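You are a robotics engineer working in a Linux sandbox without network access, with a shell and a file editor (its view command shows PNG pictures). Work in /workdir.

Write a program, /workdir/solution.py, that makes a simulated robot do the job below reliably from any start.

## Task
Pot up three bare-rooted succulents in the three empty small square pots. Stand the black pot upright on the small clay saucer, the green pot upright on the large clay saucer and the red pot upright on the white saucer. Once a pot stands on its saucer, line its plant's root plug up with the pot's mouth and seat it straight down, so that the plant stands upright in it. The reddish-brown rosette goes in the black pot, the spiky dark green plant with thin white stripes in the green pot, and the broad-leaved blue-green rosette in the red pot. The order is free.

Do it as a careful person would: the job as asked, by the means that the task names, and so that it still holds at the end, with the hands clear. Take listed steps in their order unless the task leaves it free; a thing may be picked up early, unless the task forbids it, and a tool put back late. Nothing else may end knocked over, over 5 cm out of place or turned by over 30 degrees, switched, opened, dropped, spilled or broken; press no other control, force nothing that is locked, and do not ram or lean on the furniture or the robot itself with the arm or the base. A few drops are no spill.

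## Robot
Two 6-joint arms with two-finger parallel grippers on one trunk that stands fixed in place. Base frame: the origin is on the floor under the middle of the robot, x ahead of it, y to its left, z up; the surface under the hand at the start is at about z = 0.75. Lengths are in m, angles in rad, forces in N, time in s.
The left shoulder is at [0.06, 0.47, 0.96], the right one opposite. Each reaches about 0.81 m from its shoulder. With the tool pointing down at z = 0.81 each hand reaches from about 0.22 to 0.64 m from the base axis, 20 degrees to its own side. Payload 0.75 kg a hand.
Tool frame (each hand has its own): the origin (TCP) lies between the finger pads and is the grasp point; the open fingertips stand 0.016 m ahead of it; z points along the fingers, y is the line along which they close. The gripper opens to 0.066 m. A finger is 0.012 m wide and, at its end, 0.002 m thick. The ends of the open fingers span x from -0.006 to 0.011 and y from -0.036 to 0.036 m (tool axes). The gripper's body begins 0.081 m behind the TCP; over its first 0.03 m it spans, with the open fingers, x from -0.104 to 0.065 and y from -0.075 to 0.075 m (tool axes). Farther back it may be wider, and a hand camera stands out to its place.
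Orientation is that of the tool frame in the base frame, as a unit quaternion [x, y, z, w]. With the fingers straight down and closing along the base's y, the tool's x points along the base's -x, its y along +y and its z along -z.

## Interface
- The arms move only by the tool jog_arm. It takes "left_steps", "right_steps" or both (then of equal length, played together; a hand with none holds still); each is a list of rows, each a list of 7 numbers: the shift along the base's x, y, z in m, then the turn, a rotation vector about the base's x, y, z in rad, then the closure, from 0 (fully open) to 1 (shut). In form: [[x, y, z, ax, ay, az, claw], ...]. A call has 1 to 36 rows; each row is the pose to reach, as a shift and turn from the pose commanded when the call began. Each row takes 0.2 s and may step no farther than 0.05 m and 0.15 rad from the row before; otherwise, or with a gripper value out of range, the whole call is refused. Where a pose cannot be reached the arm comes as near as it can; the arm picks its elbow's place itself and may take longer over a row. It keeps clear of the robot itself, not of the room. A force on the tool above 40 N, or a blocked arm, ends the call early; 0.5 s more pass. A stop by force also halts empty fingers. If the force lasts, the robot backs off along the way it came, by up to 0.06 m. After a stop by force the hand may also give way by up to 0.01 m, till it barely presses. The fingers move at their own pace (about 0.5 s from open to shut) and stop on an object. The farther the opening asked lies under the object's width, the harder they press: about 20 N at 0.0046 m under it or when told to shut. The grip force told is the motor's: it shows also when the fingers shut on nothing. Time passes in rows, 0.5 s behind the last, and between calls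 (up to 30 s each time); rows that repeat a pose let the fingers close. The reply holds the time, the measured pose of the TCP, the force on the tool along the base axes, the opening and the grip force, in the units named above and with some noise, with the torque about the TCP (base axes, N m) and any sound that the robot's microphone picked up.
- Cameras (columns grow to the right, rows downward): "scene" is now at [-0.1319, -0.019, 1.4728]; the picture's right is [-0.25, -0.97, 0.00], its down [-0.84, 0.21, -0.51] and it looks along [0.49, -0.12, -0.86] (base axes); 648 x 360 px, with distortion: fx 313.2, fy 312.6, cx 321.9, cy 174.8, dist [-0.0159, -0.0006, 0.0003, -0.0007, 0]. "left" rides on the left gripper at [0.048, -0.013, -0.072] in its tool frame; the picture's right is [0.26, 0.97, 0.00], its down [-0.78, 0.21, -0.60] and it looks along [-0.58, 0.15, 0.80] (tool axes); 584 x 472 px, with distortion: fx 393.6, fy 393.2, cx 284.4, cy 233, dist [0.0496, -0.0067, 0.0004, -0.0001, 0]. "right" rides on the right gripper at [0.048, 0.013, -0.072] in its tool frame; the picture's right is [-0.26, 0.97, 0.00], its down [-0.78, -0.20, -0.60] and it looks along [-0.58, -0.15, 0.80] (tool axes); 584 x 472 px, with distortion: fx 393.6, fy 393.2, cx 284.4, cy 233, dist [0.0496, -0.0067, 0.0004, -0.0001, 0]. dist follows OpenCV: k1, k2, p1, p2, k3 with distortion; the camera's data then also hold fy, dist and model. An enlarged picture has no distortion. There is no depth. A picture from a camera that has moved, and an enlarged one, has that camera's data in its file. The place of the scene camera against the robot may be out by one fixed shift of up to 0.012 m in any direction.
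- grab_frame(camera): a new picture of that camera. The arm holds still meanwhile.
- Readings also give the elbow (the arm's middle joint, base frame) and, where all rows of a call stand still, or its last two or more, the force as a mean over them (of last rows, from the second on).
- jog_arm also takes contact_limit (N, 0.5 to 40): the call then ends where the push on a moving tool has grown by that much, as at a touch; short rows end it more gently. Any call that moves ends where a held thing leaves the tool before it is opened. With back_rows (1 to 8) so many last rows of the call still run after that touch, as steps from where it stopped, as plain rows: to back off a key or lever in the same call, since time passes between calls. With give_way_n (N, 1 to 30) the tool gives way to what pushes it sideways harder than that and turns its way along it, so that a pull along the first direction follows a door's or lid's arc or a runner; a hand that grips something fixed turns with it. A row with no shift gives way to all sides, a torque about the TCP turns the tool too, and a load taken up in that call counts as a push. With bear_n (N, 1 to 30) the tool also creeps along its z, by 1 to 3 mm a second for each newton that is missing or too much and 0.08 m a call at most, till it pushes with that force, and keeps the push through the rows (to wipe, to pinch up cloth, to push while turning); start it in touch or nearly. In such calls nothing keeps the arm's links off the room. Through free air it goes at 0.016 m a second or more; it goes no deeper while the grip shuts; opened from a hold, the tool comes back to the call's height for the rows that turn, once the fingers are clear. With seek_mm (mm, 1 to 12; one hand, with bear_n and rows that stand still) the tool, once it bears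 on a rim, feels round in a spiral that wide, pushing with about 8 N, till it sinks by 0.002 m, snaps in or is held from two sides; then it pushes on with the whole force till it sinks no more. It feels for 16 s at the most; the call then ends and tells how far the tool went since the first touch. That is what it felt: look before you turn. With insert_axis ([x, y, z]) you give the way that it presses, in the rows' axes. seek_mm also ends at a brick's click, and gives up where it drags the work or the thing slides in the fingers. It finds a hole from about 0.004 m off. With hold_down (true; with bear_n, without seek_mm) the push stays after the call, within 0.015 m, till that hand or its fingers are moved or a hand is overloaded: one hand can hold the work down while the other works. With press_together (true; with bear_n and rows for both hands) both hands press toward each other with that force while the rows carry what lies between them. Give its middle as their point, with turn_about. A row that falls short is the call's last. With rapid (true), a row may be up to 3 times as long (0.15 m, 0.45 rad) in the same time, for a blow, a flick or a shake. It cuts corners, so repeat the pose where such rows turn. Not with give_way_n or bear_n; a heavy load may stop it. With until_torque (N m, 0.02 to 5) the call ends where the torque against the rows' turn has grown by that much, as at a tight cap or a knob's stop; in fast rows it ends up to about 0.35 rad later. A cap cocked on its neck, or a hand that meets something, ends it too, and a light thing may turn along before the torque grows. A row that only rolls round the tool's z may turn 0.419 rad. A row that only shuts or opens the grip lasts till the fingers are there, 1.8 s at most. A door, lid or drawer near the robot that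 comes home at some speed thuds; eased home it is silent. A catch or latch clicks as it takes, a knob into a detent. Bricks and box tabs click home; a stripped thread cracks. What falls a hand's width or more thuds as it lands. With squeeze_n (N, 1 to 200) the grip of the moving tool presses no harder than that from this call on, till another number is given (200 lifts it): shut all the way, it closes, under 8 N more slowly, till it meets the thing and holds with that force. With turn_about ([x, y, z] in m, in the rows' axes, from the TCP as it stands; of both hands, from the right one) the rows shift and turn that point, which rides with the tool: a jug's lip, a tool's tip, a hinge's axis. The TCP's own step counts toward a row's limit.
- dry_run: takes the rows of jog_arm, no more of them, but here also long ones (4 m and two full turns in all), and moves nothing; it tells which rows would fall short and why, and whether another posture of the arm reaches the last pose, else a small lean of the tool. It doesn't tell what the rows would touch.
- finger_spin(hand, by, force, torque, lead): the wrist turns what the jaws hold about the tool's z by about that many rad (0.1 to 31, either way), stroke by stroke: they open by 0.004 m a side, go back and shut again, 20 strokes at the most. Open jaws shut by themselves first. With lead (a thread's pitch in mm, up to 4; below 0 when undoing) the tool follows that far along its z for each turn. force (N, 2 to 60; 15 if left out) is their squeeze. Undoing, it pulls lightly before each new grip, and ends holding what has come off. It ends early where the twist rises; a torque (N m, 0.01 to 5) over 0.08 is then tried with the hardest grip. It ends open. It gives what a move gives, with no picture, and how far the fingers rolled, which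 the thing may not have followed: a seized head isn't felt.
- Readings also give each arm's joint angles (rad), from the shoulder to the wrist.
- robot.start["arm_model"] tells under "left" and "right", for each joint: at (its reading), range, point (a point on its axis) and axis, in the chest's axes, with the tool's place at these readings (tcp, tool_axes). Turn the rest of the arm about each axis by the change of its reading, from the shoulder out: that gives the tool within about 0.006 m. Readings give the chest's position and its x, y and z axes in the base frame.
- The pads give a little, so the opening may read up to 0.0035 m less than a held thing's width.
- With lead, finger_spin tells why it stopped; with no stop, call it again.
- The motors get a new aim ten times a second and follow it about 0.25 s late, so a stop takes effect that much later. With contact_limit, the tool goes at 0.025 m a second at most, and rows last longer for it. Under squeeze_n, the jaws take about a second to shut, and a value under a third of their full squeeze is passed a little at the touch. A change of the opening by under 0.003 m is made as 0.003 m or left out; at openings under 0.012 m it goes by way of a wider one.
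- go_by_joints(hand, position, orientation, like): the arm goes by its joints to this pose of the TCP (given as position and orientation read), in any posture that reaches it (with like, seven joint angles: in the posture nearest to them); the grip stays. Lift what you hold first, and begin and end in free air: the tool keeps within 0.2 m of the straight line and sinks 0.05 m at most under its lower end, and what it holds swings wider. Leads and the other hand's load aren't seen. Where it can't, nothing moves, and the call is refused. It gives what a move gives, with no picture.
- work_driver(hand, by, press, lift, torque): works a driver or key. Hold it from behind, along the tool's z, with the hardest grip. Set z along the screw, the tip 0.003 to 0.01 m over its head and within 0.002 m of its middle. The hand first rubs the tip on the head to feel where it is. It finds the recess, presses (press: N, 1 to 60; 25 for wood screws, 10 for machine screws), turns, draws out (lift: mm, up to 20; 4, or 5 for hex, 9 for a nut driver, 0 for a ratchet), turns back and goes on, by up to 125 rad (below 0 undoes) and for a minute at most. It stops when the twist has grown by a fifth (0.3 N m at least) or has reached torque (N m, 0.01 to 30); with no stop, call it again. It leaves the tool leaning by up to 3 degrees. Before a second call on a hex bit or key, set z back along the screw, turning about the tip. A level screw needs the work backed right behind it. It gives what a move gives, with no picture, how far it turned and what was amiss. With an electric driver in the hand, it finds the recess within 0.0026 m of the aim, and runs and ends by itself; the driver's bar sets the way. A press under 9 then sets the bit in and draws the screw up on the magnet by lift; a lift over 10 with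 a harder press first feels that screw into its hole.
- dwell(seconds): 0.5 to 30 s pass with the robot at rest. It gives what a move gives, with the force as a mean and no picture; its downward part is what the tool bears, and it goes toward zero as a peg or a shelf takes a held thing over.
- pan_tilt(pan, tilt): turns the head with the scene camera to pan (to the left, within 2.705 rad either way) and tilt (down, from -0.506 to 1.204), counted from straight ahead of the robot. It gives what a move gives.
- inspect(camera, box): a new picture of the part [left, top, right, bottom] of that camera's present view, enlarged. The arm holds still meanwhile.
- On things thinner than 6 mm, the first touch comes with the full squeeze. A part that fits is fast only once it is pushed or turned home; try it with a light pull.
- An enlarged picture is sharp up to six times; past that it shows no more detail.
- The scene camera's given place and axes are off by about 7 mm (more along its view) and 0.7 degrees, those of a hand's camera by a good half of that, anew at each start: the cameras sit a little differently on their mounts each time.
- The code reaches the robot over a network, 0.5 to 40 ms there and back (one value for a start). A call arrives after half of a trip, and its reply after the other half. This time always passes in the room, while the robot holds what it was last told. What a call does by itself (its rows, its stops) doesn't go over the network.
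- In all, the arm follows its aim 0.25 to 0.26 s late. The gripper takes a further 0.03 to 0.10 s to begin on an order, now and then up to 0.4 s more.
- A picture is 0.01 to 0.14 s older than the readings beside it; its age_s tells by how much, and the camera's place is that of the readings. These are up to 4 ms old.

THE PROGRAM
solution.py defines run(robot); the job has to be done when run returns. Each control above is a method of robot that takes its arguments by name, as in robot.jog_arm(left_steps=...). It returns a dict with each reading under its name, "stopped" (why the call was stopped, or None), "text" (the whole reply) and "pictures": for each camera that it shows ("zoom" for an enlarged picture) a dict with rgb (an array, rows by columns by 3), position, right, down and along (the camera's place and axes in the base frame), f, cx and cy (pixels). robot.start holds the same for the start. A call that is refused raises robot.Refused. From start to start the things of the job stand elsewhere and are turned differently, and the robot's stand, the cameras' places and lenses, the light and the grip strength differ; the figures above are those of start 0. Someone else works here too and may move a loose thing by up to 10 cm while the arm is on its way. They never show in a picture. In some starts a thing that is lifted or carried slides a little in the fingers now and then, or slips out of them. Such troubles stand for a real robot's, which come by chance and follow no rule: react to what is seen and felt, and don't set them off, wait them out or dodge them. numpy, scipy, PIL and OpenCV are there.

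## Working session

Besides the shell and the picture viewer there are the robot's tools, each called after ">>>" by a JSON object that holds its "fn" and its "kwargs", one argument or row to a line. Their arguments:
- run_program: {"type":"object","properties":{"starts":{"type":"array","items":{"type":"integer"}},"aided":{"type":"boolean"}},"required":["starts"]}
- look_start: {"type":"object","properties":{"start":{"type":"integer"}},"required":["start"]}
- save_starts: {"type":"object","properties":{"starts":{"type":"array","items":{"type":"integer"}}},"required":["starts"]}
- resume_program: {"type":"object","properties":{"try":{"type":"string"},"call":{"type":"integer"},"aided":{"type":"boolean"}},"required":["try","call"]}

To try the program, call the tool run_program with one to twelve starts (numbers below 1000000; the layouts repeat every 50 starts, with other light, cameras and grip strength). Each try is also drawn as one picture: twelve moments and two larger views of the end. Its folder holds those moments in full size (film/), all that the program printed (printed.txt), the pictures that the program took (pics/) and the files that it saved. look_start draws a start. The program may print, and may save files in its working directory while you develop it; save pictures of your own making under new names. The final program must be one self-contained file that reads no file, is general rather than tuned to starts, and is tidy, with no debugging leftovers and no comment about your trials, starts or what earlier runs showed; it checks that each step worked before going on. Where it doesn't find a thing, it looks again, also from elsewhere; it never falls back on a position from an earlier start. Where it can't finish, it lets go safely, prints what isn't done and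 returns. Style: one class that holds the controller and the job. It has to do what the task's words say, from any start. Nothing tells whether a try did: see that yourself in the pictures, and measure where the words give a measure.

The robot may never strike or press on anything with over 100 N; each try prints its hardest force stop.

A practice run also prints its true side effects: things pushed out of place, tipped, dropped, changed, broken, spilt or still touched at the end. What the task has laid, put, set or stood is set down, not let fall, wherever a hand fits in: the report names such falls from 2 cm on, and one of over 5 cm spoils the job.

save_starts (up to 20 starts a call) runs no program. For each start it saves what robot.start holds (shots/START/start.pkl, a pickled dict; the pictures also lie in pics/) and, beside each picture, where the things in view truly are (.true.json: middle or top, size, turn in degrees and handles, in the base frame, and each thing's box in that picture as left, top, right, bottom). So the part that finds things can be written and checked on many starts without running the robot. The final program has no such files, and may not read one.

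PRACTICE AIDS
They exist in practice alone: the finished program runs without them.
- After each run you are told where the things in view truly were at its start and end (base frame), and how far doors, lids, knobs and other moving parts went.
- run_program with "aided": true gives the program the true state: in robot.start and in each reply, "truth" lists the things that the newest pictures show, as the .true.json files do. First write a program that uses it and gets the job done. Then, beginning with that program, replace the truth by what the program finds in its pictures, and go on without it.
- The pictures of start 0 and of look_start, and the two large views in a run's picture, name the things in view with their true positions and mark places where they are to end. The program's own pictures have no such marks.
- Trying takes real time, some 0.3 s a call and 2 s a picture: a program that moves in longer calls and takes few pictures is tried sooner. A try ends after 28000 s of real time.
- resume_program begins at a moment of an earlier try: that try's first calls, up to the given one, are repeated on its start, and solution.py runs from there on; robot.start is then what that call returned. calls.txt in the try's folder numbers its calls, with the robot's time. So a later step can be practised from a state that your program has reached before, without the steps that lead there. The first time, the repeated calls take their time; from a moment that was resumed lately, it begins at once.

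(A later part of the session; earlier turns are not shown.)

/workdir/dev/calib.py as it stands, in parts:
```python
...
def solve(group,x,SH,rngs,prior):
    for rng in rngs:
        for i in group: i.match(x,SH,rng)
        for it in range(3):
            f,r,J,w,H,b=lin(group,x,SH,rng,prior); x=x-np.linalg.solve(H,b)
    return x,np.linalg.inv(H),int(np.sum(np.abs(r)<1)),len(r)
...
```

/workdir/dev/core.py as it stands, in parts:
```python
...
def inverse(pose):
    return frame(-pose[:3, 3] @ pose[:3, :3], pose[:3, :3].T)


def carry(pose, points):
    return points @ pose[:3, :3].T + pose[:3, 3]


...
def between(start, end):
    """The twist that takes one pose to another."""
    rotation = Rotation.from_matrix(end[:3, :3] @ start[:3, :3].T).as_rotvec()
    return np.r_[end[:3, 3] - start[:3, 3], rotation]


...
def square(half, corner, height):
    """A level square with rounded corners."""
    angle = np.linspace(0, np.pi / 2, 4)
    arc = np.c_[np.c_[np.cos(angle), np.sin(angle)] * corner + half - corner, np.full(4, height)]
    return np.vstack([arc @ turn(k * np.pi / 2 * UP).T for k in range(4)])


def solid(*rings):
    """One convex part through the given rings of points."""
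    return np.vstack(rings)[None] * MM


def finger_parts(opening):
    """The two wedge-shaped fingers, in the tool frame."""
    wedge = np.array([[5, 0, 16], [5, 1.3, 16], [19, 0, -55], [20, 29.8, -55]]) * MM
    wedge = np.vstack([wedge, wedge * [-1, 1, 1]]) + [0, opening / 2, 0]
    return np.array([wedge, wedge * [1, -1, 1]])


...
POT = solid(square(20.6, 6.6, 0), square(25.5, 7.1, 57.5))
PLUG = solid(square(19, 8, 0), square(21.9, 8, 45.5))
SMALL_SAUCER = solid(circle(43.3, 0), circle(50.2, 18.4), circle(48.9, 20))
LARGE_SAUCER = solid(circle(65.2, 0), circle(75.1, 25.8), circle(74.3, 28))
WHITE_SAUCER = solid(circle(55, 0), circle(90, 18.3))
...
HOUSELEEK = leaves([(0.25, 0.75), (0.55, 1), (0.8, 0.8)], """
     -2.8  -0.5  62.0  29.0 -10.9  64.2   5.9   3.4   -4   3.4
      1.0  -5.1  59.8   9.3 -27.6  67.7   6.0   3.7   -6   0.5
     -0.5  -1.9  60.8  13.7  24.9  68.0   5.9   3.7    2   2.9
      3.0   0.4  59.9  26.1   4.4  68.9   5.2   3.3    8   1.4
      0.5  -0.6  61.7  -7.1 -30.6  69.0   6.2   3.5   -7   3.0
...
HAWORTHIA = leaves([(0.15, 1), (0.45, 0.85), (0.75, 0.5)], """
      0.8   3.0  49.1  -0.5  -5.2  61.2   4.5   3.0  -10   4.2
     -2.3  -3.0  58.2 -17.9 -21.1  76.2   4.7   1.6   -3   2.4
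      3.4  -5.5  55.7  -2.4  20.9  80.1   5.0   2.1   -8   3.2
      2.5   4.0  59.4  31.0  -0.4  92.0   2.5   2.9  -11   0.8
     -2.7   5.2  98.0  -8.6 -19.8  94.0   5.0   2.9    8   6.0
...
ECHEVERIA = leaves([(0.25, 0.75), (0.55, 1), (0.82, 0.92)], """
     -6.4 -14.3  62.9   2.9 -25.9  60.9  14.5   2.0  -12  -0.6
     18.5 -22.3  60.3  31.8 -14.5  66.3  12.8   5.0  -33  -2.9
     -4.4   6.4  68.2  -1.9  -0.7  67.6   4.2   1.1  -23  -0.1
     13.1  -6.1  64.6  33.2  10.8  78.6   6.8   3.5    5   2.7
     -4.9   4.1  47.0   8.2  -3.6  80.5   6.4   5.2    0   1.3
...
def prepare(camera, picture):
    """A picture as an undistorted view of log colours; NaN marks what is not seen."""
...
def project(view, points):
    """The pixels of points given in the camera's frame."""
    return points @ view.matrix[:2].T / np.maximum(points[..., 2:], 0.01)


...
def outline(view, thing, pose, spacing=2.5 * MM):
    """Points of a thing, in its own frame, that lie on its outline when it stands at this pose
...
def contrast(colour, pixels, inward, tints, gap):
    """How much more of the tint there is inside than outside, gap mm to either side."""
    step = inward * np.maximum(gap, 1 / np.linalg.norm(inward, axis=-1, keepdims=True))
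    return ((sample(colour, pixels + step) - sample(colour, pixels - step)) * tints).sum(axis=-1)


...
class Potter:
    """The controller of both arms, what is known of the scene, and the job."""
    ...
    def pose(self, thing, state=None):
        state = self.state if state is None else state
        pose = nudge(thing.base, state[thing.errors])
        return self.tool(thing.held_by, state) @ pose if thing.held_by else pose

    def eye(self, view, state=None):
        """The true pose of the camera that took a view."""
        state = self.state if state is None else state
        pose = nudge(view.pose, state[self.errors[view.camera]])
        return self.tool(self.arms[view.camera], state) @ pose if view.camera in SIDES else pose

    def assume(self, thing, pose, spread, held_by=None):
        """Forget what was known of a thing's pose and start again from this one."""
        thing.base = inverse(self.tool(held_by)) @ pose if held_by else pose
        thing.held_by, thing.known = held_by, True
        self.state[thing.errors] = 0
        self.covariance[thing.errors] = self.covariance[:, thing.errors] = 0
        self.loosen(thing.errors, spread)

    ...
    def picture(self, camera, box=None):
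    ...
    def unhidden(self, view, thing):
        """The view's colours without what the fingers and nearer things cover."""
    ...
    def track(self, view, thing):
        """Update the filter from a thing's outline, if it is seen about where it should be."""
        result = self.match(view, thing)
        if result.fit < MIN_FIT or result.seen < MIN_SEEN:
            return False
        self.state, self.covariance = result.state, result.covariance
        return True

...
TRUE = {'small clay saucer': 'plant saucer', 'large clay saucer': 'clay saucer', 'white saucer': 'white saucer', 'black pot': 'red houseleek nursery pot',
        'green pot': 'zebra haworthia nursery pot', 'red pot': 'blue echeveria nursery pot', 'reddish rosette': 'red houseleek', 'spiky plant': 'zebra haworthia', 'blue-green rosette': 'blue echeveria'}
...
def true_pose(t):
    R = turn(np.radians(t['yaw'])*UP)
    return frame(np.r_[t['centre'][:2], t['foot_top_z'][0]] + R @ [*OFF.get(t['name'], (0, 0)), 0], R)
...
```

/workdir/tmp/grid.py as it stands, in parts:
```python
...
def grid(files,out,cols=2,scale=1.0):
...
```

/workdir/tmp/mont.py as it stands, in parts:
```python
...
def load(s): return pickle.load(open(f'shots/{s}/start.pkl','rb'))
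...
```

```bash
cd /workdir && cat src/b1_leaves.py dev/hooks.py dev/x1.py dev/x2.py dev/crops.py dev/mk.py tmp/t6.py tmp/t7.py tmp/grid.py tmp/plot.py
```

```text
def leaves(profile, table):
    """A convex part for each leaf.  A leaf has a base, a tip, half its width and thickness, its
    roll in degrees and its sag; the profile gives its girth at three places along it."""
    parts, angle = [], np.arange(6)[:, None] * np.pi / 3
    for leaf in np.array(table.split(), float).reshape(-1, 10):
        base, tip, (width, thickness, roll, sag) = leaf[:3], leaf[3:6], leaf[6:]
        along = (tip - base) / np.linalg.norm(tip - base)
        across = turn(along * np.radians(roll)) @ np.cross(UP, along) / np.hypot(*along[:2])
        face = np.cross(along, across)
        ring = np.cos(angle) * across * width + np.sin(angle) * face * thickness
        parts.append(np.vstack([base, tip] + [
            base + (tip - base) * at - face * sag * 4 * at * (1 - at) + ring * girth
            for at, girth in profile]))
    return np.array(parts) * MM


HOUSELEEK = leaves([(0.25, 0.75), (0.55, 1), (0.8, 0.8)], """
     -2.8  -0.5  62.0  29.0 -10.9  64.2   5.9   3.4   -4   3.4
      1.0  -5.1  59.8   9.3 -27.6  67.7   6.0   3.7   -6   0.5
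     -0.5  -1.9  60.8  13.7  24.9  68.0   5.9   3.7    2   2.9
      3.0   0.4  59.9  26.1   4.4  68.9   5.2   3.3    8   1.4
      0.5  -0.6  61.7  -7.1 -30.6  69.0   6.2   3.5   -7   3.0
     -0.7  -2.3  61.6 -11.6  26.8  70.2   6.3   3.1    7   3.4
     -0.4  -0.9  61.0 -24.9 -10.9  71.0   6.3   3.5    0   1.9
      3.9  -4.3  61.6  20.8 -17.1  72.9   5.9   3.7    1   0.9
     -0.3   6.0  60.5  -1.2  23.8  73.1   5.4   2.3   -3   1.5
     -3.9  -4.6  66.0 -12.2 -20.1  73.2   6.7   2.8  -14   2.5
     -4.2   4.6  64.1 -20.7  12.6  73.9   6.8   3.2   -7   1.2
      4.6   3.2  60.8  19.3  16.2  74.9   5.0   3.0    0   1.1
      5.5  -1.8  67.6  21.5  -3.1  76.2   4.5   2.0   -8   2.0
     -4.0   1.0  61.2 -24.0  -1.7  76.6   5.8   3.0  -14   0.9
      3.7   5.3  72.4   6.8  17.5  78.1   7.0   1.1  -15   1.8
      5.3   2.8  72.7  18.5   6.3  79.7   5.9   1.8    0   2.6
     -5.0   3.9  86.0   4.7 -10.3  83.0   6.9   1.2    6  -1.3
      4.1  -3.9  78.6   4.6 -13.6  84.1   6.5   2.4    9   5.3
""")
HAWORTHIA = leaves([(0.15, 1), (0.45, 0.85), (0.75, 0.5)], """
      0.8   3.0  49.1  -0.5  -5.2  61.2   4.5   3.0  -10   4.2
     -2.3  -3.0  58.2 -17.9 -21.1  76.2   4.7   1.6   -3   2.4
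      3.4  -5.5  55.7  -2.4  20.9  80.1   5.0   2.1   -8   3.2
      2.5   4.0  59.4  31.0  -0.4  92.0   2.5   2.9  -11   0.8
     -2.7   5.2  98.0  -8.6 -19.8  94.0   5.0   2.9    8   6.0
     -3.4  -6.4  66.6 -23.8 -30.1  94.8   5.0   2.6  -10   5.0
      1.7  -4.1  61.2  22.3 -31.6  98.2   5.0   3.0   14   4.2
     -0.2  -1.8  59.0  -6.1 -33.4  99.0   5.0   2.6    1   4.2
      5.6  -1.8  58.9  34.2  -2.6  99.1   5.0   2.8   -2   2.7
      2.2  -7.7  65.5   6.3 -24.5 101.1   5.0   3.0    6  -1.1
      1.9   1.4  57.8 -29.6  -3.1 102.0   5.0   3.0   -1   5.4
     -6.0   7.2  66.9 -15.6  17.1 103.0   5.0   3.0  -13  -2.5
      4.1  -4.0  70.1  18.1 -11.0 103.1   4.9   2.6   -6   3.0
     -0.6   2.1  67.7 -15.1   0.7 103.5   4.9   1.1   -9   4.6
     -5.1  -3.5  66.8 -20.4 -16.1 103.7   4.9   2.3  -15   2.9
      5.8   2.1  69.7  19.6   9.6 103.8   5.0   2.9   15   2.3
     -2.1   5.9  69.6  -1.0  28.9 104.6   5.0   2.5  -13   4.1
     -0.8   4.6  65.1  13.8  -1.6 105.9   4.5   2.5  -13   3.8
     -1.2   0.5  71.1   6.1  14.1 105.9   5.0   2.9  -12   3.5
""")
ECHEVERIA = leaves([(0.25, 0.75), (0.55, 1), (0.82, 0.92)], """
     -6.4 -14.3  62.9   2.9 -25.9  60.9  14.5   2.0  -12  -0.6
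     18.5 -22.3  60.3  31.8 -14.5  66.3  12.8   5.0  -33  -2.9
     -4.4   6.4  68.2  -1.9  -0.7  67.6   4.2   1.1  -23  -0.1
     13.1  -6.1  64.6  33.2  10.8  78.6   6.8   3.5    5   2.7
     -4.9   4.1  47.0   8.2  -3.6  80.5   6.4   5.2    0   1.3
      7.5  -6.2  64.9 -12.7 -21.6  81.5  10.2   4.2  -11   1.3
     14.5   0.6  64.8  20.0  24.0  82.2   5.7   3.6    3   2.4
     10.1 -16.1  87.9  15.1 -14.2  84.3   6.0   1.0  -47  -0.6
     -1.9   2.0  60.8 -32.2   7.6  84.6  12.5   5.5   -9  -1.9
     11.0  -9.5  82.6   4.3  -4.8  85.7   5.4   1.0   61  -0.1
     -1.7   5.5  59.1  16.5  -2.8  86.2   1.5   2.8  -19  -1.4
      9.1   3.8  63.4  -2.2  24.0  88.1  11.5   4.8   -2   0.1
     31.8   0.4  57.6  22.2 -20.8  89.9   7.1   4.4  -34   2.2
      7.4  -2.8  76.6  28.6 -13.0  92.0  13.6   5.8   12   1.8
""")



import pickle
TRUE = {'small clay saucer': 'plant saucer', 'large clay saucer': 'clay saucer', 'white saucer': 'white saucer', 'black pot': 'red houseleek nursery pot',
        'green pot': 'zebra haworthia nursery pot', 'red pot': 'blue echeveria nursery pot', 'reddish rosette': 'red houseleek', 'spiky plant': 'zebra haworthia', 'blue-green rosette': 'blue echeveria'}
OFF = {'red houseleek': (-.0015, .0015), 'zebra haworthia': (-.002, .0006), 'blue echeveria': (-.0024, .0043)}
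def true_pose(t):
    R = turn(np.radians(t['yaw'])*UP)
    return frame(np.r_[t['centre'][:2], t['foot_top_z'][0]] + R @ [*OFF.get(t['name'], (0, 0)), 0], R)
class Tap:
    """records every call and reply"""
    def __init__(s, robot):
        s.robot, s.start, s.Refused, s.calls, s.truth = robot, robot.start, robot.Refused, [], {}
        s.note(robot.start)
    def note(s, r):
        for t in r.get('truth', []):
            if 'centre' in t and t['name'] in TRUE.values(): s.truth[t['name']] = dict(t, call=len(s.calls))
    def __getattr__(s, name):
        def call(**kw):
            r = getattr(s.robot, name)(**kw); s.note(r); q = dict(r)
            if q.get('pictures'): q['pictures'] = {k: dict(p, rgb=cv2.imencode('.png', p['rgb'])[1]) for k, p in q['pictures'].items()}
            s.calls.append((name, kw, q))
            if r.get('stopped'): print('   STOP', len(s.calls), r['stopped'][:150])
            return r
        return call
    def save(s): pickle.dump((dict(s.start), s.calls), open('tap.pkl', 'wb'))
np.set_printoptions(precision=1, suppress=True, linewidth=200)
def mmdeg(t): return np.r_[t[:3]*1e3, np.degrees(t[3:])]
def run(robot):
    robot = Tap(robot); p = Potter(robot); rng = np.random.default_rng(0)
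    for arm in p.arms.values(): p.park(arm)
    p.read(robot.pan_tilt(pan=0.0, tilt=0.93)); p.picture('scene')
    for t in p.things: p.assume(t, true_pose(robot.truth[TRUE[t.name]]), [.0004, .0004, .0002, .001, .001, .006])
    for t in p.things:
        if t.period and t.period > 6: t.skip = True
    track = p.track; p.track = lambda v, t: not hasattr(t, 'skip') and track(v, t)
    for g, hands in zip(p.sets, (['left'], ['left', 'right'], ['right'])):
        for hand in hands:
            arm = p.arms[hand]; c = p.pose(g.plant)[:3, 3] + [0, 0, .065]; az = p.bearing(arm, c)
            p.move(arm, frame([.36, .2*SIDES[hand], 1.0], pointing(-.5*SIDES[hand]))); print(p.look(arm), np.degrees(p.state[arm.errors]), mmdeg(p.state[p.errors[hand]]))
            for k, d in enumerate(np.radians(np.arange(-150, 151, 20))):
                if len(hands) == 2 and abs(d) > 1.7: continue
                for el, pitch, dist in ([(.3, .35, .17), (.55, .2, .15), (.8, 0, .15)][k % 3], (.55, .1, .17), (.8, 0, .15)):
                    yaw = az + d; R = pointing(yaw + .2*SIDES[hand]*0, pitch)
                    cam = c + dist*np.array([-np.cos(yaw)*np.cos(el), -np.sin(yaw)*np.cos(el), np.sin(el)])
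                    goal = frame(cam - R @ [.048, -.013*SIDES[hand], -.072], R); q = joint_angles(arm.links, goal, arm.angles)
                    pts = carry(goal, np.vstack([finger_parts(.066).reshape(-1, 3), [[.06, 0, -.06], [-.1, 0, -.08], [0, .075, -.08], [0, -.075, -.08]]]))
                    clear = min(np.min(np.maximum(np.linalg.norm(pts[:, :2]-p.pose(t)[:2, 3], axis=1)-(.04 if t.period else .08), pts[:, 2]-TABLE-max(l[1][..., 2].max() for l in t.layers))) for t in p.things)
                    ok = clear > .015 and q[2] > .9 and q[2] < 2.8 and q[4] > .3 and np.abs(between(kinematics(arm.links, q)[0], goal)).max() < .001 and goal[2, 3] > .82
                    if ok: break
                if not ok: continue
                high = goal.copy(); high[2, 3] = .91
                p.move(arm, high); p.move(arm, goal); e = between(goal, p.tool(arm)); seen = p.look(arm); robot.calls[-1][1]['tag'] = g.plant.name
                print(hand, g.plant.name, round(np.degrees(d)), el, mmdeg(e)[:3], len(seen), np.degrees(p.state[arm.errors]), mmdeg(p.state[p.errors[hand]])[:3])
                p.move(arm, high)
            p.park(arm)
    robot.save()
def run(robot):
    robot = Tap(robot); p = Potter(robot)
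    for arm in p.arms.values(): p.park(arm)
    p.read(robot.pan_tilt(pan=0.0, tilt=0.75)); v = p.picture('scene'); arm = p.arms['right']; ims = []
    arm.claw = 1/3
    for yaw, pitch in ((0., .75), (1.3, .3), (-1.3, .0)):
        p.move(arm, frame([.36, -.15, 1.08], pointing(yaw, pitch))); p.jog(arm, [[0]*6]*3)
        u = project(v, carry(inverse(v.pose) @ p.tool(arm), np.array([0, 0, -.04])))
        w = p.picture('scene', [u[0]-100, u[1]-55, u[0]+100, u[1]+56]); im = np.uint8(255*((np.exp(np.nan_to_num(w.colour[..., ::-1], nan=3))-12).clip(0, 255)/255)**.55).copy()
        for part in project(w, carry(inverse(w.pose) @ p.tool(arm), finger_parts(arm.opening))): cv2.polylines(im, [cv2.convexHull(np.int32(part))], True, (0, 255, 255))
        ims.append(cv2.resize(im, (972, 540), interpolation=cv2.INTER_CUBIC)[:, 200:780])
    cv2.imwrite('fingers.png', np.hstack(ims)); print(arm.opening, [list(c[2])[:4] for c in robot.calls if c[0] in ('inspect', 'grab_frame')])
import sys,glob; sys.path[:0]=['dev','tmp']
from core import *
from grid import grid
def unpack(q):
    q=dict(q)
    if q.get('pictures'): q['pictures']={k:dict(p,rgb=cv2.imdecode(p['rgb'],1)) for k,p in q['pictures'].items()}
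    return q
class Fake:
    def __init__(s,start): s.start=start
N=240; HALF=.066
def crop(view,eye,pose):
    """virtual camera looking at the plant; gives view with pose = plant->camera"""
    c=carry(pose,np.array([0,0,.054])); d=c-eye[:3,3]; z=d/np.linalg.norm(d); x=np.cross(z,UP); x/=np.linalg.norm(x); V=frame(eye[:3,3],np.c_[x,np.cross(z,x),z])
    f=N/2/(HALF/np.linalg.norm(d)); K=np.array([[f,0,N/2-.5],[0,f,N/2-.5],[0,0,1]]); g=np.stack(np.meshgrid(np.arange(N),np.arange(N)),-1)
    rays=np.dstack([g,np.ones((N,N))])@np.linalg.inv(K).T@(eye[:3,:3].T@V[:3,:3]).T
    return K,inverse(V)@pose,project(view,rays)
if __name__=='__main__':
    out={}
    for run in sorted(glob.glob('runs/012_*')):
        start,calls=pickle.load(open(run+'/tap.pkl','rb')); f=Fake(start); p=Potter(f); tap=Tap.__new__(Tap); tap.truth={}; tap.calls=[]; tap.note(start); init=False
        for i,(name,kw,q) in enumerate(calls):
            tap.note(q)
            if name!='grab_frame': p.read(q); continue
            q=unpack(q); f.grab_frame=lambda camera:q; v=p.picture(kw['camera'])
            for t in p.things:
                T=true_pose(tap.truth[TRUE[t.name]])
                if not t.known or np.abs(between(T,t.base)).max()>1e-4:
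                    if t.known: print(run,i,'moved',t.name,mmdeg(between(t.base,T)))
                    p.assume(t,T,[.0004,.0004,.0002,.001,.001,.006])
            if kw['camera']=='scene': continue
            p.track(v,p.arms[kw['camera']].fingers); n=sum(p.track(v,t) for t in sorted(p.things,key=lambda t:t.period or 0) if (t.period or 0)<6)
            if 'tag' not in kw: continue
            t=[t for t in p.things if t.name==kw['tag']][0]; K,T,uv=crop(v,p.eye(v),p.pose(t)); pose,idx,tw=p.linearise(v,t,p.state); sd=np.sqrt(np.diag(tw@p.covariance[np.ix_(idx,idx)]@tw.T))
            out.setdefault(t.name,[]).append(SimpleNamespace(matrix=K,T=T,colour=sample(p.unhidden(v,t),uv),src=(run,i),sd=np.linalg.norm(sd[:2]),hand=True))
    import vis; VW=pickle.load(open('dev/views.pkl','rb'))
    for n,V in VW.items():
        name=[k for k,v in TRUE.items() if v==n][0]
        for v in V:
            w=SimpleNamespace(matrix=np.array([[v.f[0],0,v.c[0]],[0,v.f[1],v.c[1]],[0,0,1]])); col=vis.logimg(v.rgb); col[v.ok==0]=np.nan
            K,T,uv=crop(w,frame(v.p,v.R),frame([*OFF[n],0])); out[name].append(SimpleNamespace(matrix=K,T=T,colour=sample(col,uv),src=v.src,sd=v.sd,hand=v.src[2]!='scene'))
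    pickle.dump(out,open('dev/crops.pkl','wb'))
    for i,(n,V) in enumerate(out.items()):
        for v in V: e=inverse(v.T)[:3,3]-[0,0,.054]; v.az=np.degrees(np.arctan2(e[1],e[0])); v.el=np.degrees(np.arcsin(e[2]/np.linalg.norm(e)))
        V=sorted([v for v in V if v.el<42],key=lambda v:v.az); print(n,len(out[n]),len(V)); ims=[]
        for v in V[::max(1,len(V)//7)][:7]:
            im=(255*((np.exp(np.nan_to_num(v.colour[...,::-1],nan=4))-12).clip(0,255)/255)**.7).astype(np.uint8).copy(); cv2.putText(im,f'{v.az:.0f} {v.el:.0f} {v.sd*1e3:.1f}',(2,12),0,.4,(0,255,255))
            for u in project(v,carry(v.T,PLUG[0])): cv2.circle(im,tuple(np.int32(np.round(u))),1,(255,255,0),-1)
            ims.append(im)
        grid(ims,f'tmp/p{i}.png',7,1)
    grid([f'tmp/p{i}.png' for i in range(3)],'tmp/g.png',1,1)
import sys,glob
src=''.join(open(f).read() for f in sorted(glob.glob('/workdir/src/*.py'),key=lambda f:f.replace('b2','bz').replace('b1','by')))
open('/workdir/dev/core.py','w').write(src+open('/workdir/dev/hooks.py').read())
if len(sys.argv)>1: open('/workdir/solution.py','w').write(src if sys.argv[1]=='final' else src+open('/workdir/dev/hooks.py').read()+open(sys.argv[1]).read())
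import sys; sys.path[:0]=['dev','tmp']
from core import *
import time
from grid import grid
class Fake:
    def __init__(s,start): s.start=start
for s in (0,4,5):
    D=pickle.load(open(f'runs/006_start{s}/log.pkl','rb')); f=Fake(D['start']); p=Potter(f); L=D['log']
    for t in p.things: p.assume(t,true_pose(L[0]['truth'][TRUE[t.name]]),[.0004,.0004,.0002,.001,.001,.006])
    M=pickle.load(open('dev/mount.pkl','rb'))
    for e in L[1:3]+L[9:]:
        f.grab_frame=lambda camera:dict(e['read'],pictures={camera:e['pic']}); t0=time.time(); v=p.picture(e['cam']); out=[]
        for t in ([p.arms[e['cam']].fingers] if e['cam']!='scene' else [])+[t for t in sorted(p.things,key=lambda t:t.period or 0) if (t.period or 0)<6]:
            r=p.match(v,t); ok=p.track(v,t)
            if r.seen: out.append(f'{t.name[:7]} {r.seen} {r.fit:.2f}')
        print(e['cam'],round(time.time()-t0,1),out,np.degrees(p.state[p.arms[e['cam']].errors]) if e['cam']!='scene' else '',mmdeg(p.state[p.errors[e['cam']]]))
    for h in SIDES: print(h,mmdeg(M[f'runs/006_start{s}',h]))
import sys; sys.path[:0]=['dev','tmp']
from leaffit import *
ims=[]
for i,n in enumerate(C):
    Q,V=pickle.load(open(f'dev/leaf{i}.pkl','rb')); parts=leaves(Q,n); print(n,parts.min((0,1))*1e3,parts.max((0,1))*1e3, np.mean([v.x for v in V],0))
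    im=np.full((360,360,3),255,np.uint8)
    for p in parts[np.argsort(parts[...,2].max(1))]: cv2.polylines(im,[cv2.convexHull(np.int32(p[:,:2]*[4000,-4000]+180))],True,(0,120,0),1,cv2.LINE_AA)
    cv2.polylines(im,[np.int32(PLUG[0,16:,:2]*4000+180)],True,(0,0,200)); ims.append(im)
    for v in V[1::len(V)//3][:3]:
        im=cv2.resize(show(v),None,fx=1.5,fy=1.5,interpolation=cv2.INTER_CUBIC)
        pts,inw,_=outline(v,SimpleNamespace(layers=[(GREEN,parts),(SOIL,PLUG)],hidden_below=-1),v.T,1.5*MM)
        for u in project(v,carry(v.T,pts)): cv2.circle(im,tuple(np.int32(((u+.5)*1.5-.5)*16)),12,(255,255,0),-1,cv2.LINE_AA,4)
        ims.append(im)
grid(ims,'tmp/g.png',4,1)
import sys,cv2,numpy as np
def grid(files,out,cols=2,scale=1.0):
    ims=[cv2.imread(f) if isinstance(f,str) else f for f in files]
    ims=[cv2.resize(i,None,fx=scale,fy=scale,interpolation=cv2.INTER_AREA) if scale!=1 else i for i in ims]
    h=max(i.shape[0] for i in ims); w=max(i.shape[1] for i in ims)
    rows=(len(ims)+cols-1)//cols
    m=np.zeros((rows*h,cols*w,3),np.uint8)
    for k,i in enumerate(ims):
        r,c=divmod(k,cols); m[r*h:r*h+i.shape[0],c*w:c*w+i.shape[1]]=i
    cv2.imwrite(out,m)
if __name__=='__main__':
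    grid(sys.argv[4:],sys.argv[1],int(sys.argv[2]),float(sys.argv[3]))
import cv2,numpy as np
def plot(series,w=260,h=200,title='',lim=None):
    im=np.full((h,w,3),255,np.uint8); X=np.concatenate([s[0] for s in series]); Y=np.concatenate([s[1] for s in series])
    x0,x1,y0,y1=lim or (X.min(),X.max(),Y.min(),Y.max()); x1+=1e-9; y1+=1e-9
    f=lambda x,y:(int(10+(x-x0)/(x1-x0)*(w-20)),int(h-10-(y-y0)/(y1-y0)*(h-30)))
    cv2.line(im,f(x0,0),f(x1,0),(200,200,200)); cv2.line(im,f(0,y0),f(0,y1),(200,200,200))
    for k,s in enumerate(series):
        c=[(200,0,0),(0,150,0),(0,0,220),(0,150,200),(150,0,150),(90,90,90)][k%6]; P=[f(x,y) for x,y in zip(s[0],s[1])]
        if len(s)<3:
            for a,b in zip(P,P[1:]): cv2.line(im,a,b,c,1,cv2.LINE_AA)
        for a in P: cv2.circle(im,a,1,c,-1)
    cv2.putText(im,f'{title} x {x0:.1f}..{x1:.1f} y {y0:.1f}..{y1:.1f}',(2,12),0,.36,(0,0,0)); return im
```

View /workdir/start0/pics/000_scene.png

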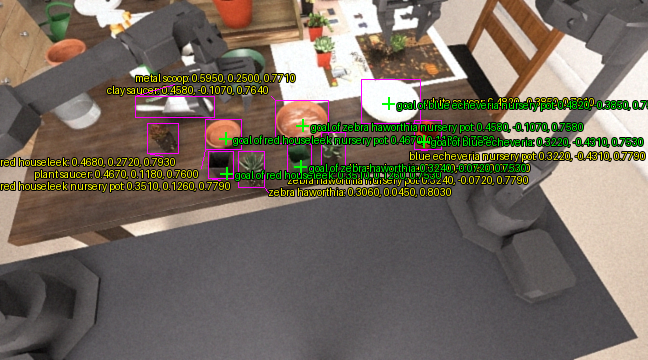

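```bash
cd /workdir && cat > tmp/t8.py <<'E'
import sys; sys.path[:0]=['dev','tmp']
from core import *
from grid import grid
D=pickle.load(open(f'runs/006_start4/log.pkl','rb')); L=D['log']
print([(e['cam'],e['pic']['rgb'].shape) for e in L]); print(L[0].keys()); print(L[0]['truth'].keys()); print(L[0]['truth']['red houseleek'])
grid([L[i]['pic']['rgb'][...,::-1].copy() for i in (1,2,9,10,15,16)],'tmp/g.png',2,1)
E
python3 tmp/t8.py; ls runs; du -sh runs; df -h . | tail -1
```

```text
[('scene', (360, 648, 3)), ('scene', (359, 648, 3)), ('scene', (359, 648, 3)), ('scene', (359, 648, 3)), ('scene', (359, 648, 3)), ('scene', (359, 648, 3)), ('scene', (359, 648, 3)), ('scene', (359, 648, 3)), ('scene', (359, 648, 3)), ('right', (472, 584, 3)), ('right', (472, 584, 3)), ('right', (472, 584, 3)), ('right', (472, 584, 3)), ('right', (472, 584, 3)), ('right', (472, 584, 3)), ('left', (472, 584, 3)), ('left', (472, 584, 3)), ('left', (472, 584, 3)), ('left', (472, 584, 3)), ('left', (472, 584, 3)), ('left', (472, 584, 3))]
dict_keys(['tag', 'cam', 'pic', 'read', 'truth', 'claw'])
dict_keys(['red houseleek nursery pot', 'zebra haworthia nursery pot', 'blue echeveria nursery pot', 'red houseleek', 'zebra haworthia', 'blue echeveria', 'plant saucer', 'clay saucer', 'white saucer', 'metal scoop', 'green echeveria', 'watering jug', 'green echeveria nursery pot', 'plant mister trigger'])
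{'name': 'red houseleek', 'centre': [0.288, 0.31, 0.793], 'size': [0.052, 0.055, 0.086], 'yaw': 73.0, 'tilt': 0, 'foot_top_z': [0.75, 0.836]}
003_start0
004_start0
005_start0
006_start0
006_start1
006_start10
006_start11
006_start2
006_start3
006_start4
006_start5
006_start6
006_start7
006_start8
006_start9
007_start0
007_start5
008_start3
009_start3
010_start1
010_start2
011_start1
012_start1
012_start5
012_start9
013_start3
656M	runs
/dev/vda        252G  2.8G   79G   4% /
```

View /workdir/tmp/g.png

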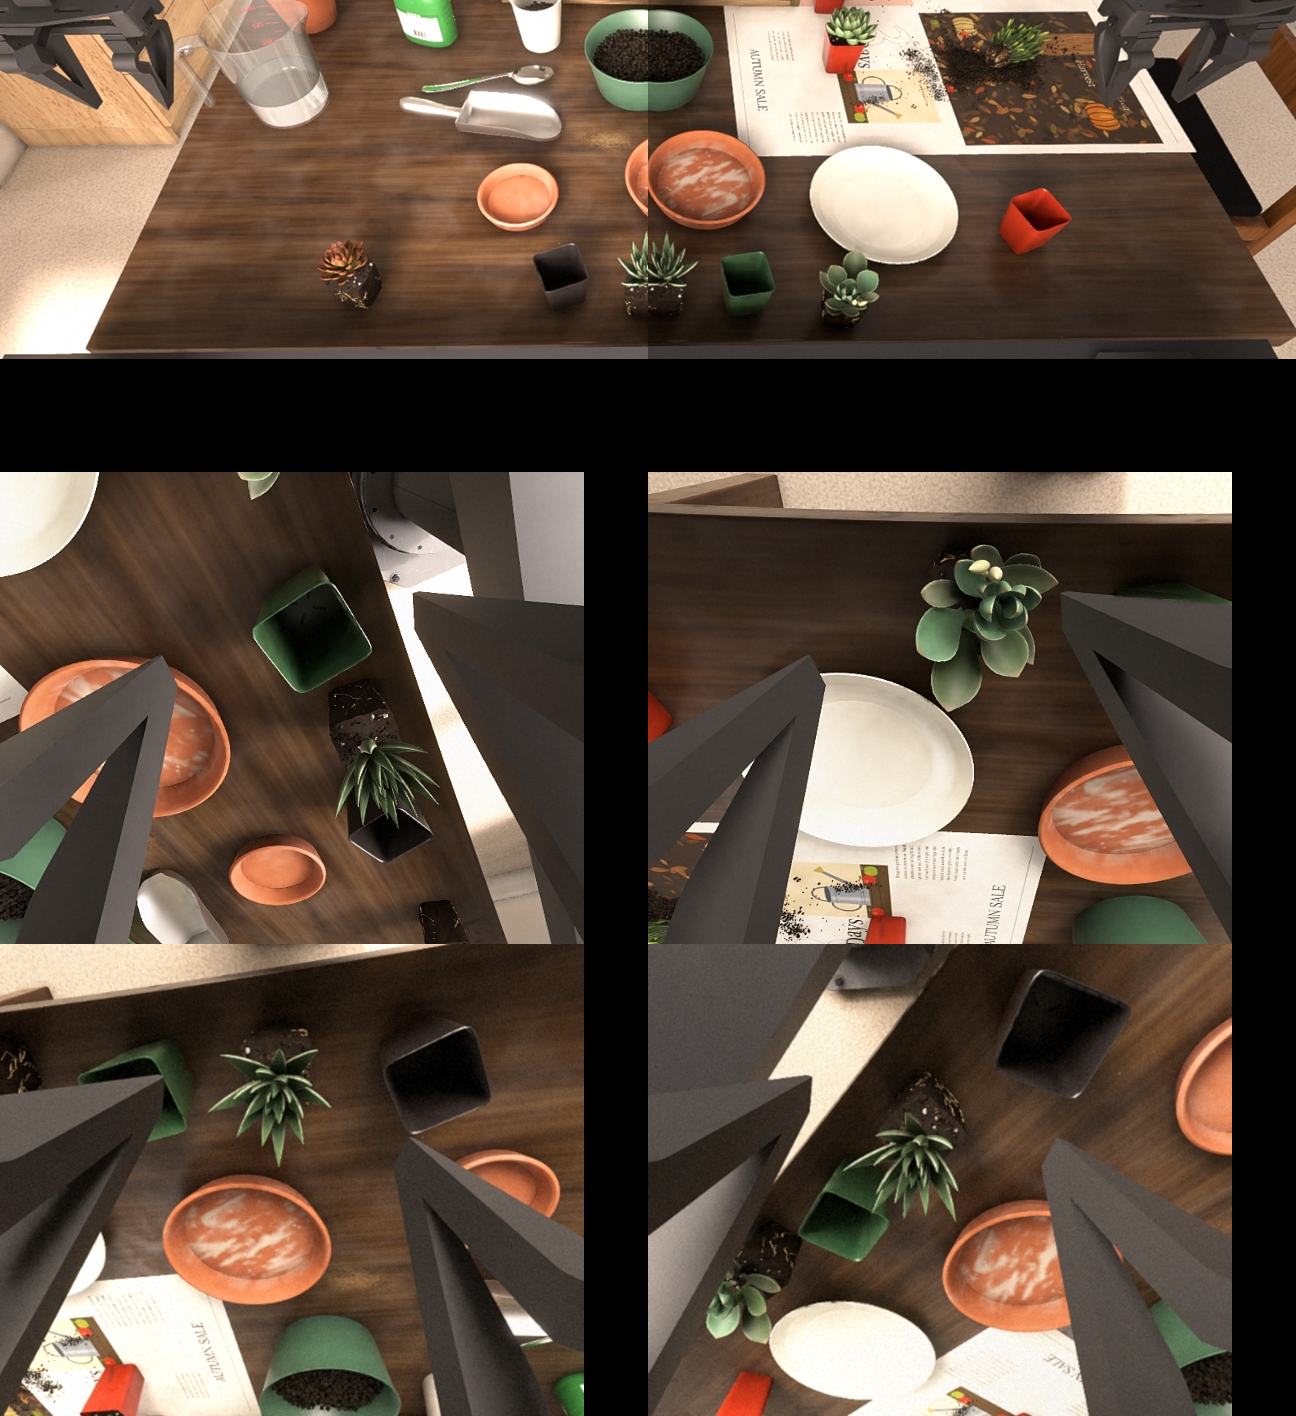

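```bash
cd /workdir && cat > dev/align.py <<'E'
"""aligned views (true poses in the camera frame) from the logged looks"""
import sys; sys.path[:0]=['dev','tmp']
from core import *
class Fake:
    def __init__(s,start): s.start=start
out=[]
for s in range(12):
    D=pickle.load(open(f'runs/006_start{s}/log.pkl','rb')); f=Fake(D['start']); p=Potter(f); L=D['log']
    for k,e in enumerate(L):
        if k==0 or 3<=k<9:
            if k: continue
        for t in p.things:
            if TRUE[t.name] not in e['truth']: continue
            T=true_pose(e['truth'][TRUE[t.name]])
            if not t.known or np.abs(between(T,t.base)).max()>1e-4: p.assume(t,T,[.0004,.0004,.0002,.001,.001,.006])
        if k==0: continue
        f.grab_frame=lambda camera:dict(e['read'],pictures={camera:e['pic']}); v=p.picture(e['cam'])
        F=[p.arms[e['cam']].fingers] if e['cam']!='scene' else []
        n=sum(p.track(v,t) for t in F+[t for t in sorted(p.things,key=lambda t:t.period or 0) if (t.period or 0)<6])
        out.append(dict(s=s,k=k,cam=e['cam'],pic=e['pic'],n=n,opening=p.arms[e['cam']].opening if F else 0,eye=p.eye(v),
              poses={t.name:inverse(p.eye(v))@p.pose(t) for t in F+p.things},hid={t.name:np.packbits(np.isnan(p.unhidden(v,t)[...,0])) for t in F+p.things}))
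    print(s,[o['n'] for o in out if o['s']==s],flush=True)
pickle.dump(out,open('dev/aligned.pkl','wb'))
E
python3 dev/mk.py && time python3 dev/align.py; rm -f dev/leaf0.pkl dev/leaf1.pkl dev/leaf2.pkl dev/carve.pkl
```

```text
0 [1, 4, 4, 4, 4, 3, 2, 3, 6, 6, 1, 0, 1, 3]
1 [3, 4, 6, 5, 4, 3, 3, 3, 5, 5, 3, 2, 1, 4]
2 [2, 4, 4, 6, 6, 3, 2, 3, 4, 3, 4, 2, 0, 3]
3 [3, 4, 4, 3, 4, 3, 2, 2, 6, 5, 3, 2, 3, 2]
4 [3, 4, 6, 4, 5, 3, 3, 2, 5, 6, 3, 2, 1, 3]
5 [4, 4, 4, 4, 4, 3, 2, 3, 4, 5, 3, 2, 2, 2]
6 [3, 4, 6, 5, 5, 3, 2, 3, 5, 5, 3, 2, 1, 2]
7 [2, 4, 4, 3, 5, 3, 2, 2, 6, 5, 2, 1, 1, 3]
8 [2, 4, 3, 3, 5, 3, 2, 3, 6, 5, 1, 3, 1, 2]
9 [2, 4, 3, 5, 5, 3, 2, 2, 4, 3, 2, 2, 2, 1]
10 [3, 4, 6, 4, 3, 3, 3, 3, 7, 5, 3, 2, 5, 3]
11 [2, 4, 4, 5, 4, 3, 2, 2, 3, 4, 5, 1, 3, 5]
real	1m30.204s
user	1m28.767s
sys	0m2.136s
```

```bash
cd /workdir && cat > dev/tints.py <<'E'
import sys; sys.path[:0]=['dev','tmp']
from core import *
np.set_printoptions(precision=2,suppress=True)
A=pickle.load(open('dev/aligned.pkl','rb'))
MOUTH=solid(square(24.3,6,57.5))
I=lambda k:np.eye(3)[k]
shapes={'small clay saucer':[SMALL_SAUCER],'large clay saucer':[LARGE_SAUCER],'white saucer':[WHITE_SAUCER],'black pot':[MOUTH,POT],'green pot':[MOUTH,POT],'red pot':[MOUTH,POT],
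 'reddish rosette':[HOUSELEEK,PLUG],'spiky plant':[HAWORTHIA,PLUG],'blue-green rosette':[ECHEVERIA,PLUG],'fingers':None}
data={}; offs=np.arange(-5,5.1,.5)
for a in A:
    if a['n']<3: continue
    v=prepare(a['cam'],a['pic'])
    for n,T in a['poses'].items():
        L=shapes[n] or [finger_parts(a['opening'])]
        if not .05<T[2,3]<(1 if a['cam']=='scene' else .33): continue
        col=np.where(np.unpackbits(a['hid'][n])[:v.colour[...,0].size].reshape(v.colour.shape[:2])[...,None]>0,np.float32(np.nan),v.colour)
        pts,inw,ti=outline(v,SimpleNamespace(layers=[(I(k),q) for k,q in enumerate(L)],hidden_below=-.02),T)
        if not len(pts): continue
        u=project(v,carry(T,pts)); lines=u+offs[:,None,None]*inw
        d=np.stack([np.mean([contrast(col,lines+k*inw[:,::-1]*[-1,1],inw,I(c),.6) for k in (-.7,0,.7)],0) for c in range(3)],-1)
        ok=np.isfinite(d).all((0,2))
        for k in range(len(L)): data.setdefault((n,k,a['cam']=='scene'),[]).append(d[:,ok&(ti[:,k]>0)])
data={k:np.concatenate(d,1) for k,d in data.items()}
pickle.dump(data,open('dev/edges.pkl','wb'))
for key,d in sorted(data.items()):
    neg=d[np.abs(offs)>=2.5].reshape(-1,3); w=None; at=np.full(d.shape[1],10)
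    for it in range(4):
        pos=d[at,np.arange(d.shape[1])]; sq=lambda x:x/np.maximum(1,np.linalg.norm(x,axis=1,keepdims=True)/.5)
        w=np.linalg.solve(np.cov(sq(neg).T)+.3*np.cov(sq(pos).T)+1e-4*np.eye(3),sq(pos).mean(0)); at=8+np.argmax((d@w)[8:13],0)
    w/=np.median(pos@w); P=d@w; hit=np.abs(offs[np.argmax(P*np.exp(-.5*(offs[:,None]/5)**2),0)])
    print(key,d.shape[1],'w',w,'q',np.percentile(pos@w,[10,25,75]),'noise',np.percentile(neg@w,[90]),'hit %.2f'%np.mean(hit<=1),'bias %.2f'%np.mean(offs[np.argmax(P[6:15],0)+6]))
E
python3 dev/tints.py
```

```text
('black pot', 0, False) 1393 w [-2.81 -1.16  1.99] q [0.41 0.69 1.5 ] noise [0.3] hit 0.81 bias -0.25
('black pot', 0, True) 420 w [-2.11 -0.39  0.99] q [0.47 0.63 1.45] noise [0.37] hit 0.93 bias -0.03
('black pot', 1, False) 2403 w [-8.16 -4.8  10.43] q [0.04 0.39 1.79] noise [0.68] hit 0.56 bias 0.49
('black pot', 1, True) 612 w [-4.82 -2.02  4.08] q [0.22 0.69 1.62] noise [0.87] hit 0.69 bias 0.74
('blue-green rosette', 0, False) 4242 w [-6.2   6.9   0.27] q [0.23 0.57 1.45] noise [0.43] hit 0.60 bias -0.04
('blue-green rosette', 0, True) 1657 w [-5.86  6.04  0.78] q [0.37 0.65 1.35] noise [0.6] hit 0.61 bias -0.18
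('blue-green rosette', 1, False) 1973 w [-23.4    6.56  12.74] q [0.25 0.57 1.6 ] noise [0.87] hit 0.55 bias 0.48
('blue-green rosette', 1, True) 850 w [-6.63  5.17 -2.  ] q [0.14 0.51 1.62] noise [0.46] hit 0.71 bias 0.32
('fingers', 0, False) 6627 w [-1.62 -4.49  4.81] q [0.36 0.67 1.39] noise [0.18] hit 0.87 bias -0.01
('green pot', 0, False) 2143 w [-3.82  1.04  0.96] q [0.27 0.57 1.51] noise [0.3] hit 0.80 bias 0.01
('green pot', 0, True) 885 w [-2.61  1.07  0.07] q [0.37 0.58 1.58] noise [0.32] hit 0.92 bias 0.10
('green pot', 1, False) 3553 w [-4.02  6.65 -1.94] q [0.46 0.75 1.22] noise [0.27] hit 0.91 bias 0.04
('green pot', 1, True) 1385 w [-3.81  5.49 -1.32] q [0.58 0.78 1.17] noise [0.4] hit 0.94 bias 0.09
('large clay saucer', 0, False) 2157 w [ 4.59 -3.53  0.58] q [0.63 0.8  1.2 ] noise [0.18] hit 0.96 bias -0.04
('large clay saucer', 0, True) 2254 w [ 3.67 -4.02  1.82] q [0.61 0.86 1.15] noise [0.31] hit 0.95 bias 0.13
('red pot', 0, False) 1332 w [ 0.39 -0.05 -2.19] q [0.46 0.62 1.75] noise [0.28] hit 0.84 bias 0.23
('red pot', 0, True) 876 w [ 0.33 -0.69 -1.16] q [0.37 0.5  1.67] noise [0.28] hit 0.87 bias 0.43
('red pot', 1, False) 2289 w [ 3.1  -2.96  0.46] q [0.79 0.89 1.12] noise [0.17] hit 0.97 bias -0.11
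('red pot', 1, True) 1384 w [ 2.72 -2.54  0.49] q [0.81 0.91 1.09] noise [0.37] hit 0.96 bias -0.33
('reddish rosette', 0, False) 719 w [ 6.02 -1.69 -3.99] q [0.32 0.68 1.22] noise [0.23] hit 0.73 bias 0.20
('reddish rosette', 0, True) 610 w [ 6.44  0.01 -5.36] q [0.42 0.71 1.27] noise [0.6] hit 0.63 bias -0.11
('reddish rosette', 1, False) 644 w [-3.07  3.45 -4.19] q [0.14 0.43 1.76] noise [0.48] hit 0.57 bias 0.38
('reddish rosette', 1, True) 419 w [-6.49  6.98 -3.92] q [0.08 0.53 1.53] noise [0.74] hit 0.54 bias 0.38
('small clay saucer', 0, False) 2087 w [ 4.05 -3.64  1.5 ] q [0.75 0.88 1.14] noise [0.19] hit 0.97 bias 0.05
('small clay saucer', 0, True) 824 w [ 3.34 -3.79  2.18] q [0.8  0.9  1.11] noise [0.26] hit 0.97 bias 0.07
('spiky plant', 0, False) 6110 w [-3.53  4.25  0.54] q [0.2  0.58 1.41] noise [0.27] hit 0.64 bias 0.06
('spiky plant', 0, True) 1983 w [-3.11  3.54  0.71] q [0.32 0.6  1.28] noise [0.43] hit 0.61 bias -0.00
('spiky plant', 1, False) 2169 w [-16.95   4.12   9.39] q [0.25 0.58 1.38] noise [0.61] hit 0.62 bias 0.54
('spiky plant', 1, True) 620 w [-11.04   4.5    3.05] q [0.26 0.64 1.44] noise [0.58] hit 0.66 bias 0.56
('white saucer', 0, False) 1633 w [-0.11  0.59  0.62] q [0.12 0.4  1.26] noise [0.02] hit 0.99 bias 0.06
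('white saucer', 0, True) 2680 w [0.4  0.48 0.26] q [0.16 0.36 1.32] noise [0.09] hit 0.96 bias -0.02
```

```bash
cd /workdir && ls runs/013_start3 runs/011_start1 runs/010_start1; cat dev/e6.py; cat runs/011_start1/printed.txt | head -40
```

```text
runs/010_start1:
calls.txt
film
film.png
hyst.pkl
pics
printed.txt
solution.py

runs/011_start1:
calls.txt
film
film.png
hyst.pkl
pics
printed.txt
solution.py

runs/013_start3:
calls.txt
film
film.png
fingers.png
pics
printed.txt
solution.py
def run(robot):
    d = Ctl(robot); out = []
    poses = [((.30, .32, .86), 0., .3), ((.40, .15, .86), -.5, .3), ((.50, .0, .88), -.7, .45)]
    for h, sg in (('left', 1), ('right', -1)): d.go(h, np.array([0.33, 0.44*sg, 1.03]), tool_R(-0.1*sg), tries=1)
    for h, sg in (('left', 1), ('right', -1)):
        for p, yaw, pitch in poses:
            p = np.array(p)*[1, sg, 1] + [0, 0, .06]; d.go(h, p, tool_R(yaw*sg, pitch), tries=1)
            qc = d.ik(h, *d.cmd[h], d.q(h)); seq = np.r_[0, 0, 0, 0, 0, np.arange(0, 2.01, .25), 2, 2, 2, np.arange(2, -4.01, -.25)[1:], -4, -4, np.arange(-4, 2.01, .25)[1:]]
            for a in seq:
                q = qc + a*PLAY*[2, 1, 1, 2, 1.5, 1.5]; pp, RR, *_ = d.fk(h, q); pc, Rc = d.cmd[h]
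                r = d.upd(robot.jog_arm(**{h+'_steps': [[*map(float, pp-pc), *map(float, log(RR@Rc.T)), 0.]]})); d.cmd[h] = (pp, RR)
                out.append((h, tuple(p), q, d.q(h), {k: v for k, v in r.items() if k != 'pictures'}, d.cmd[h]))
        d.go(h, np.array([0.33, 0.44*sg, 1.03]), tool_R(-0.1*sg), tries=1)
    pickle.dump((out, d.model, {k: v for k, v in robot.start.items() if k != 'pictures'}), open('hyst.pkl', 'wb'))
left go [0.33 0.44 1.03] [[-1.8, -0.3, 5.5]] [-1.1  0.4 -0. ] [12.6, -3.1, 1.9]
right go [ 0.33 -0.44  1.03] [[-1.2, -0.6, 1.4]] [ 0.4  0.3 -0.1] [11.7, 2.1, 3.9]
left go [0.3  0.32 0.92] [[-5.4, 3.4, -0.4]] [ 0.   0.1 -0.8] [2.9, 0.1, 8.7]
left go [0.4  0.15 0.92] [[-0.6, -1.0, -9.8]] [0.3 0.6 0.1] [-11.4, 12.7, -1.9]
left go [0.5  0.   0.94] [[0.0, -1.0, -7.0]] [ 0.3  0.2 -0.1] [-22.1, 24.2, -5.9]
left go [0.33 0.44 1.03] [[0.2, 1.7, 8.1]] [-0.1 -0.6 -0. ] [13.3, -2.6, 3.9]
right go [ 0.3  -0.32  0.92] [[-4.0, -0.8, -1.7]] [ 0.  -0.1  0.5] [1.5, -0.4, 7.3]
right go [ 0.4  -0.15  0.92] [[-1.3, -1.7, -6.9]] [-0.7  0.4 -0.2] [-9.6, -11.1, -1.2]
right go [0.5  0.   0.94] [[-0.4, -1.0, -7.6]] [-0.3  0.6  0.2] [-18.5, -21.0, -3.2]
right go [ 0.33 -0.44  1.03] [[-0.5, 0.2, 6.9]] [ 0.1 -0.2  0.2] [12.5, 2.2, 1.8]
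```

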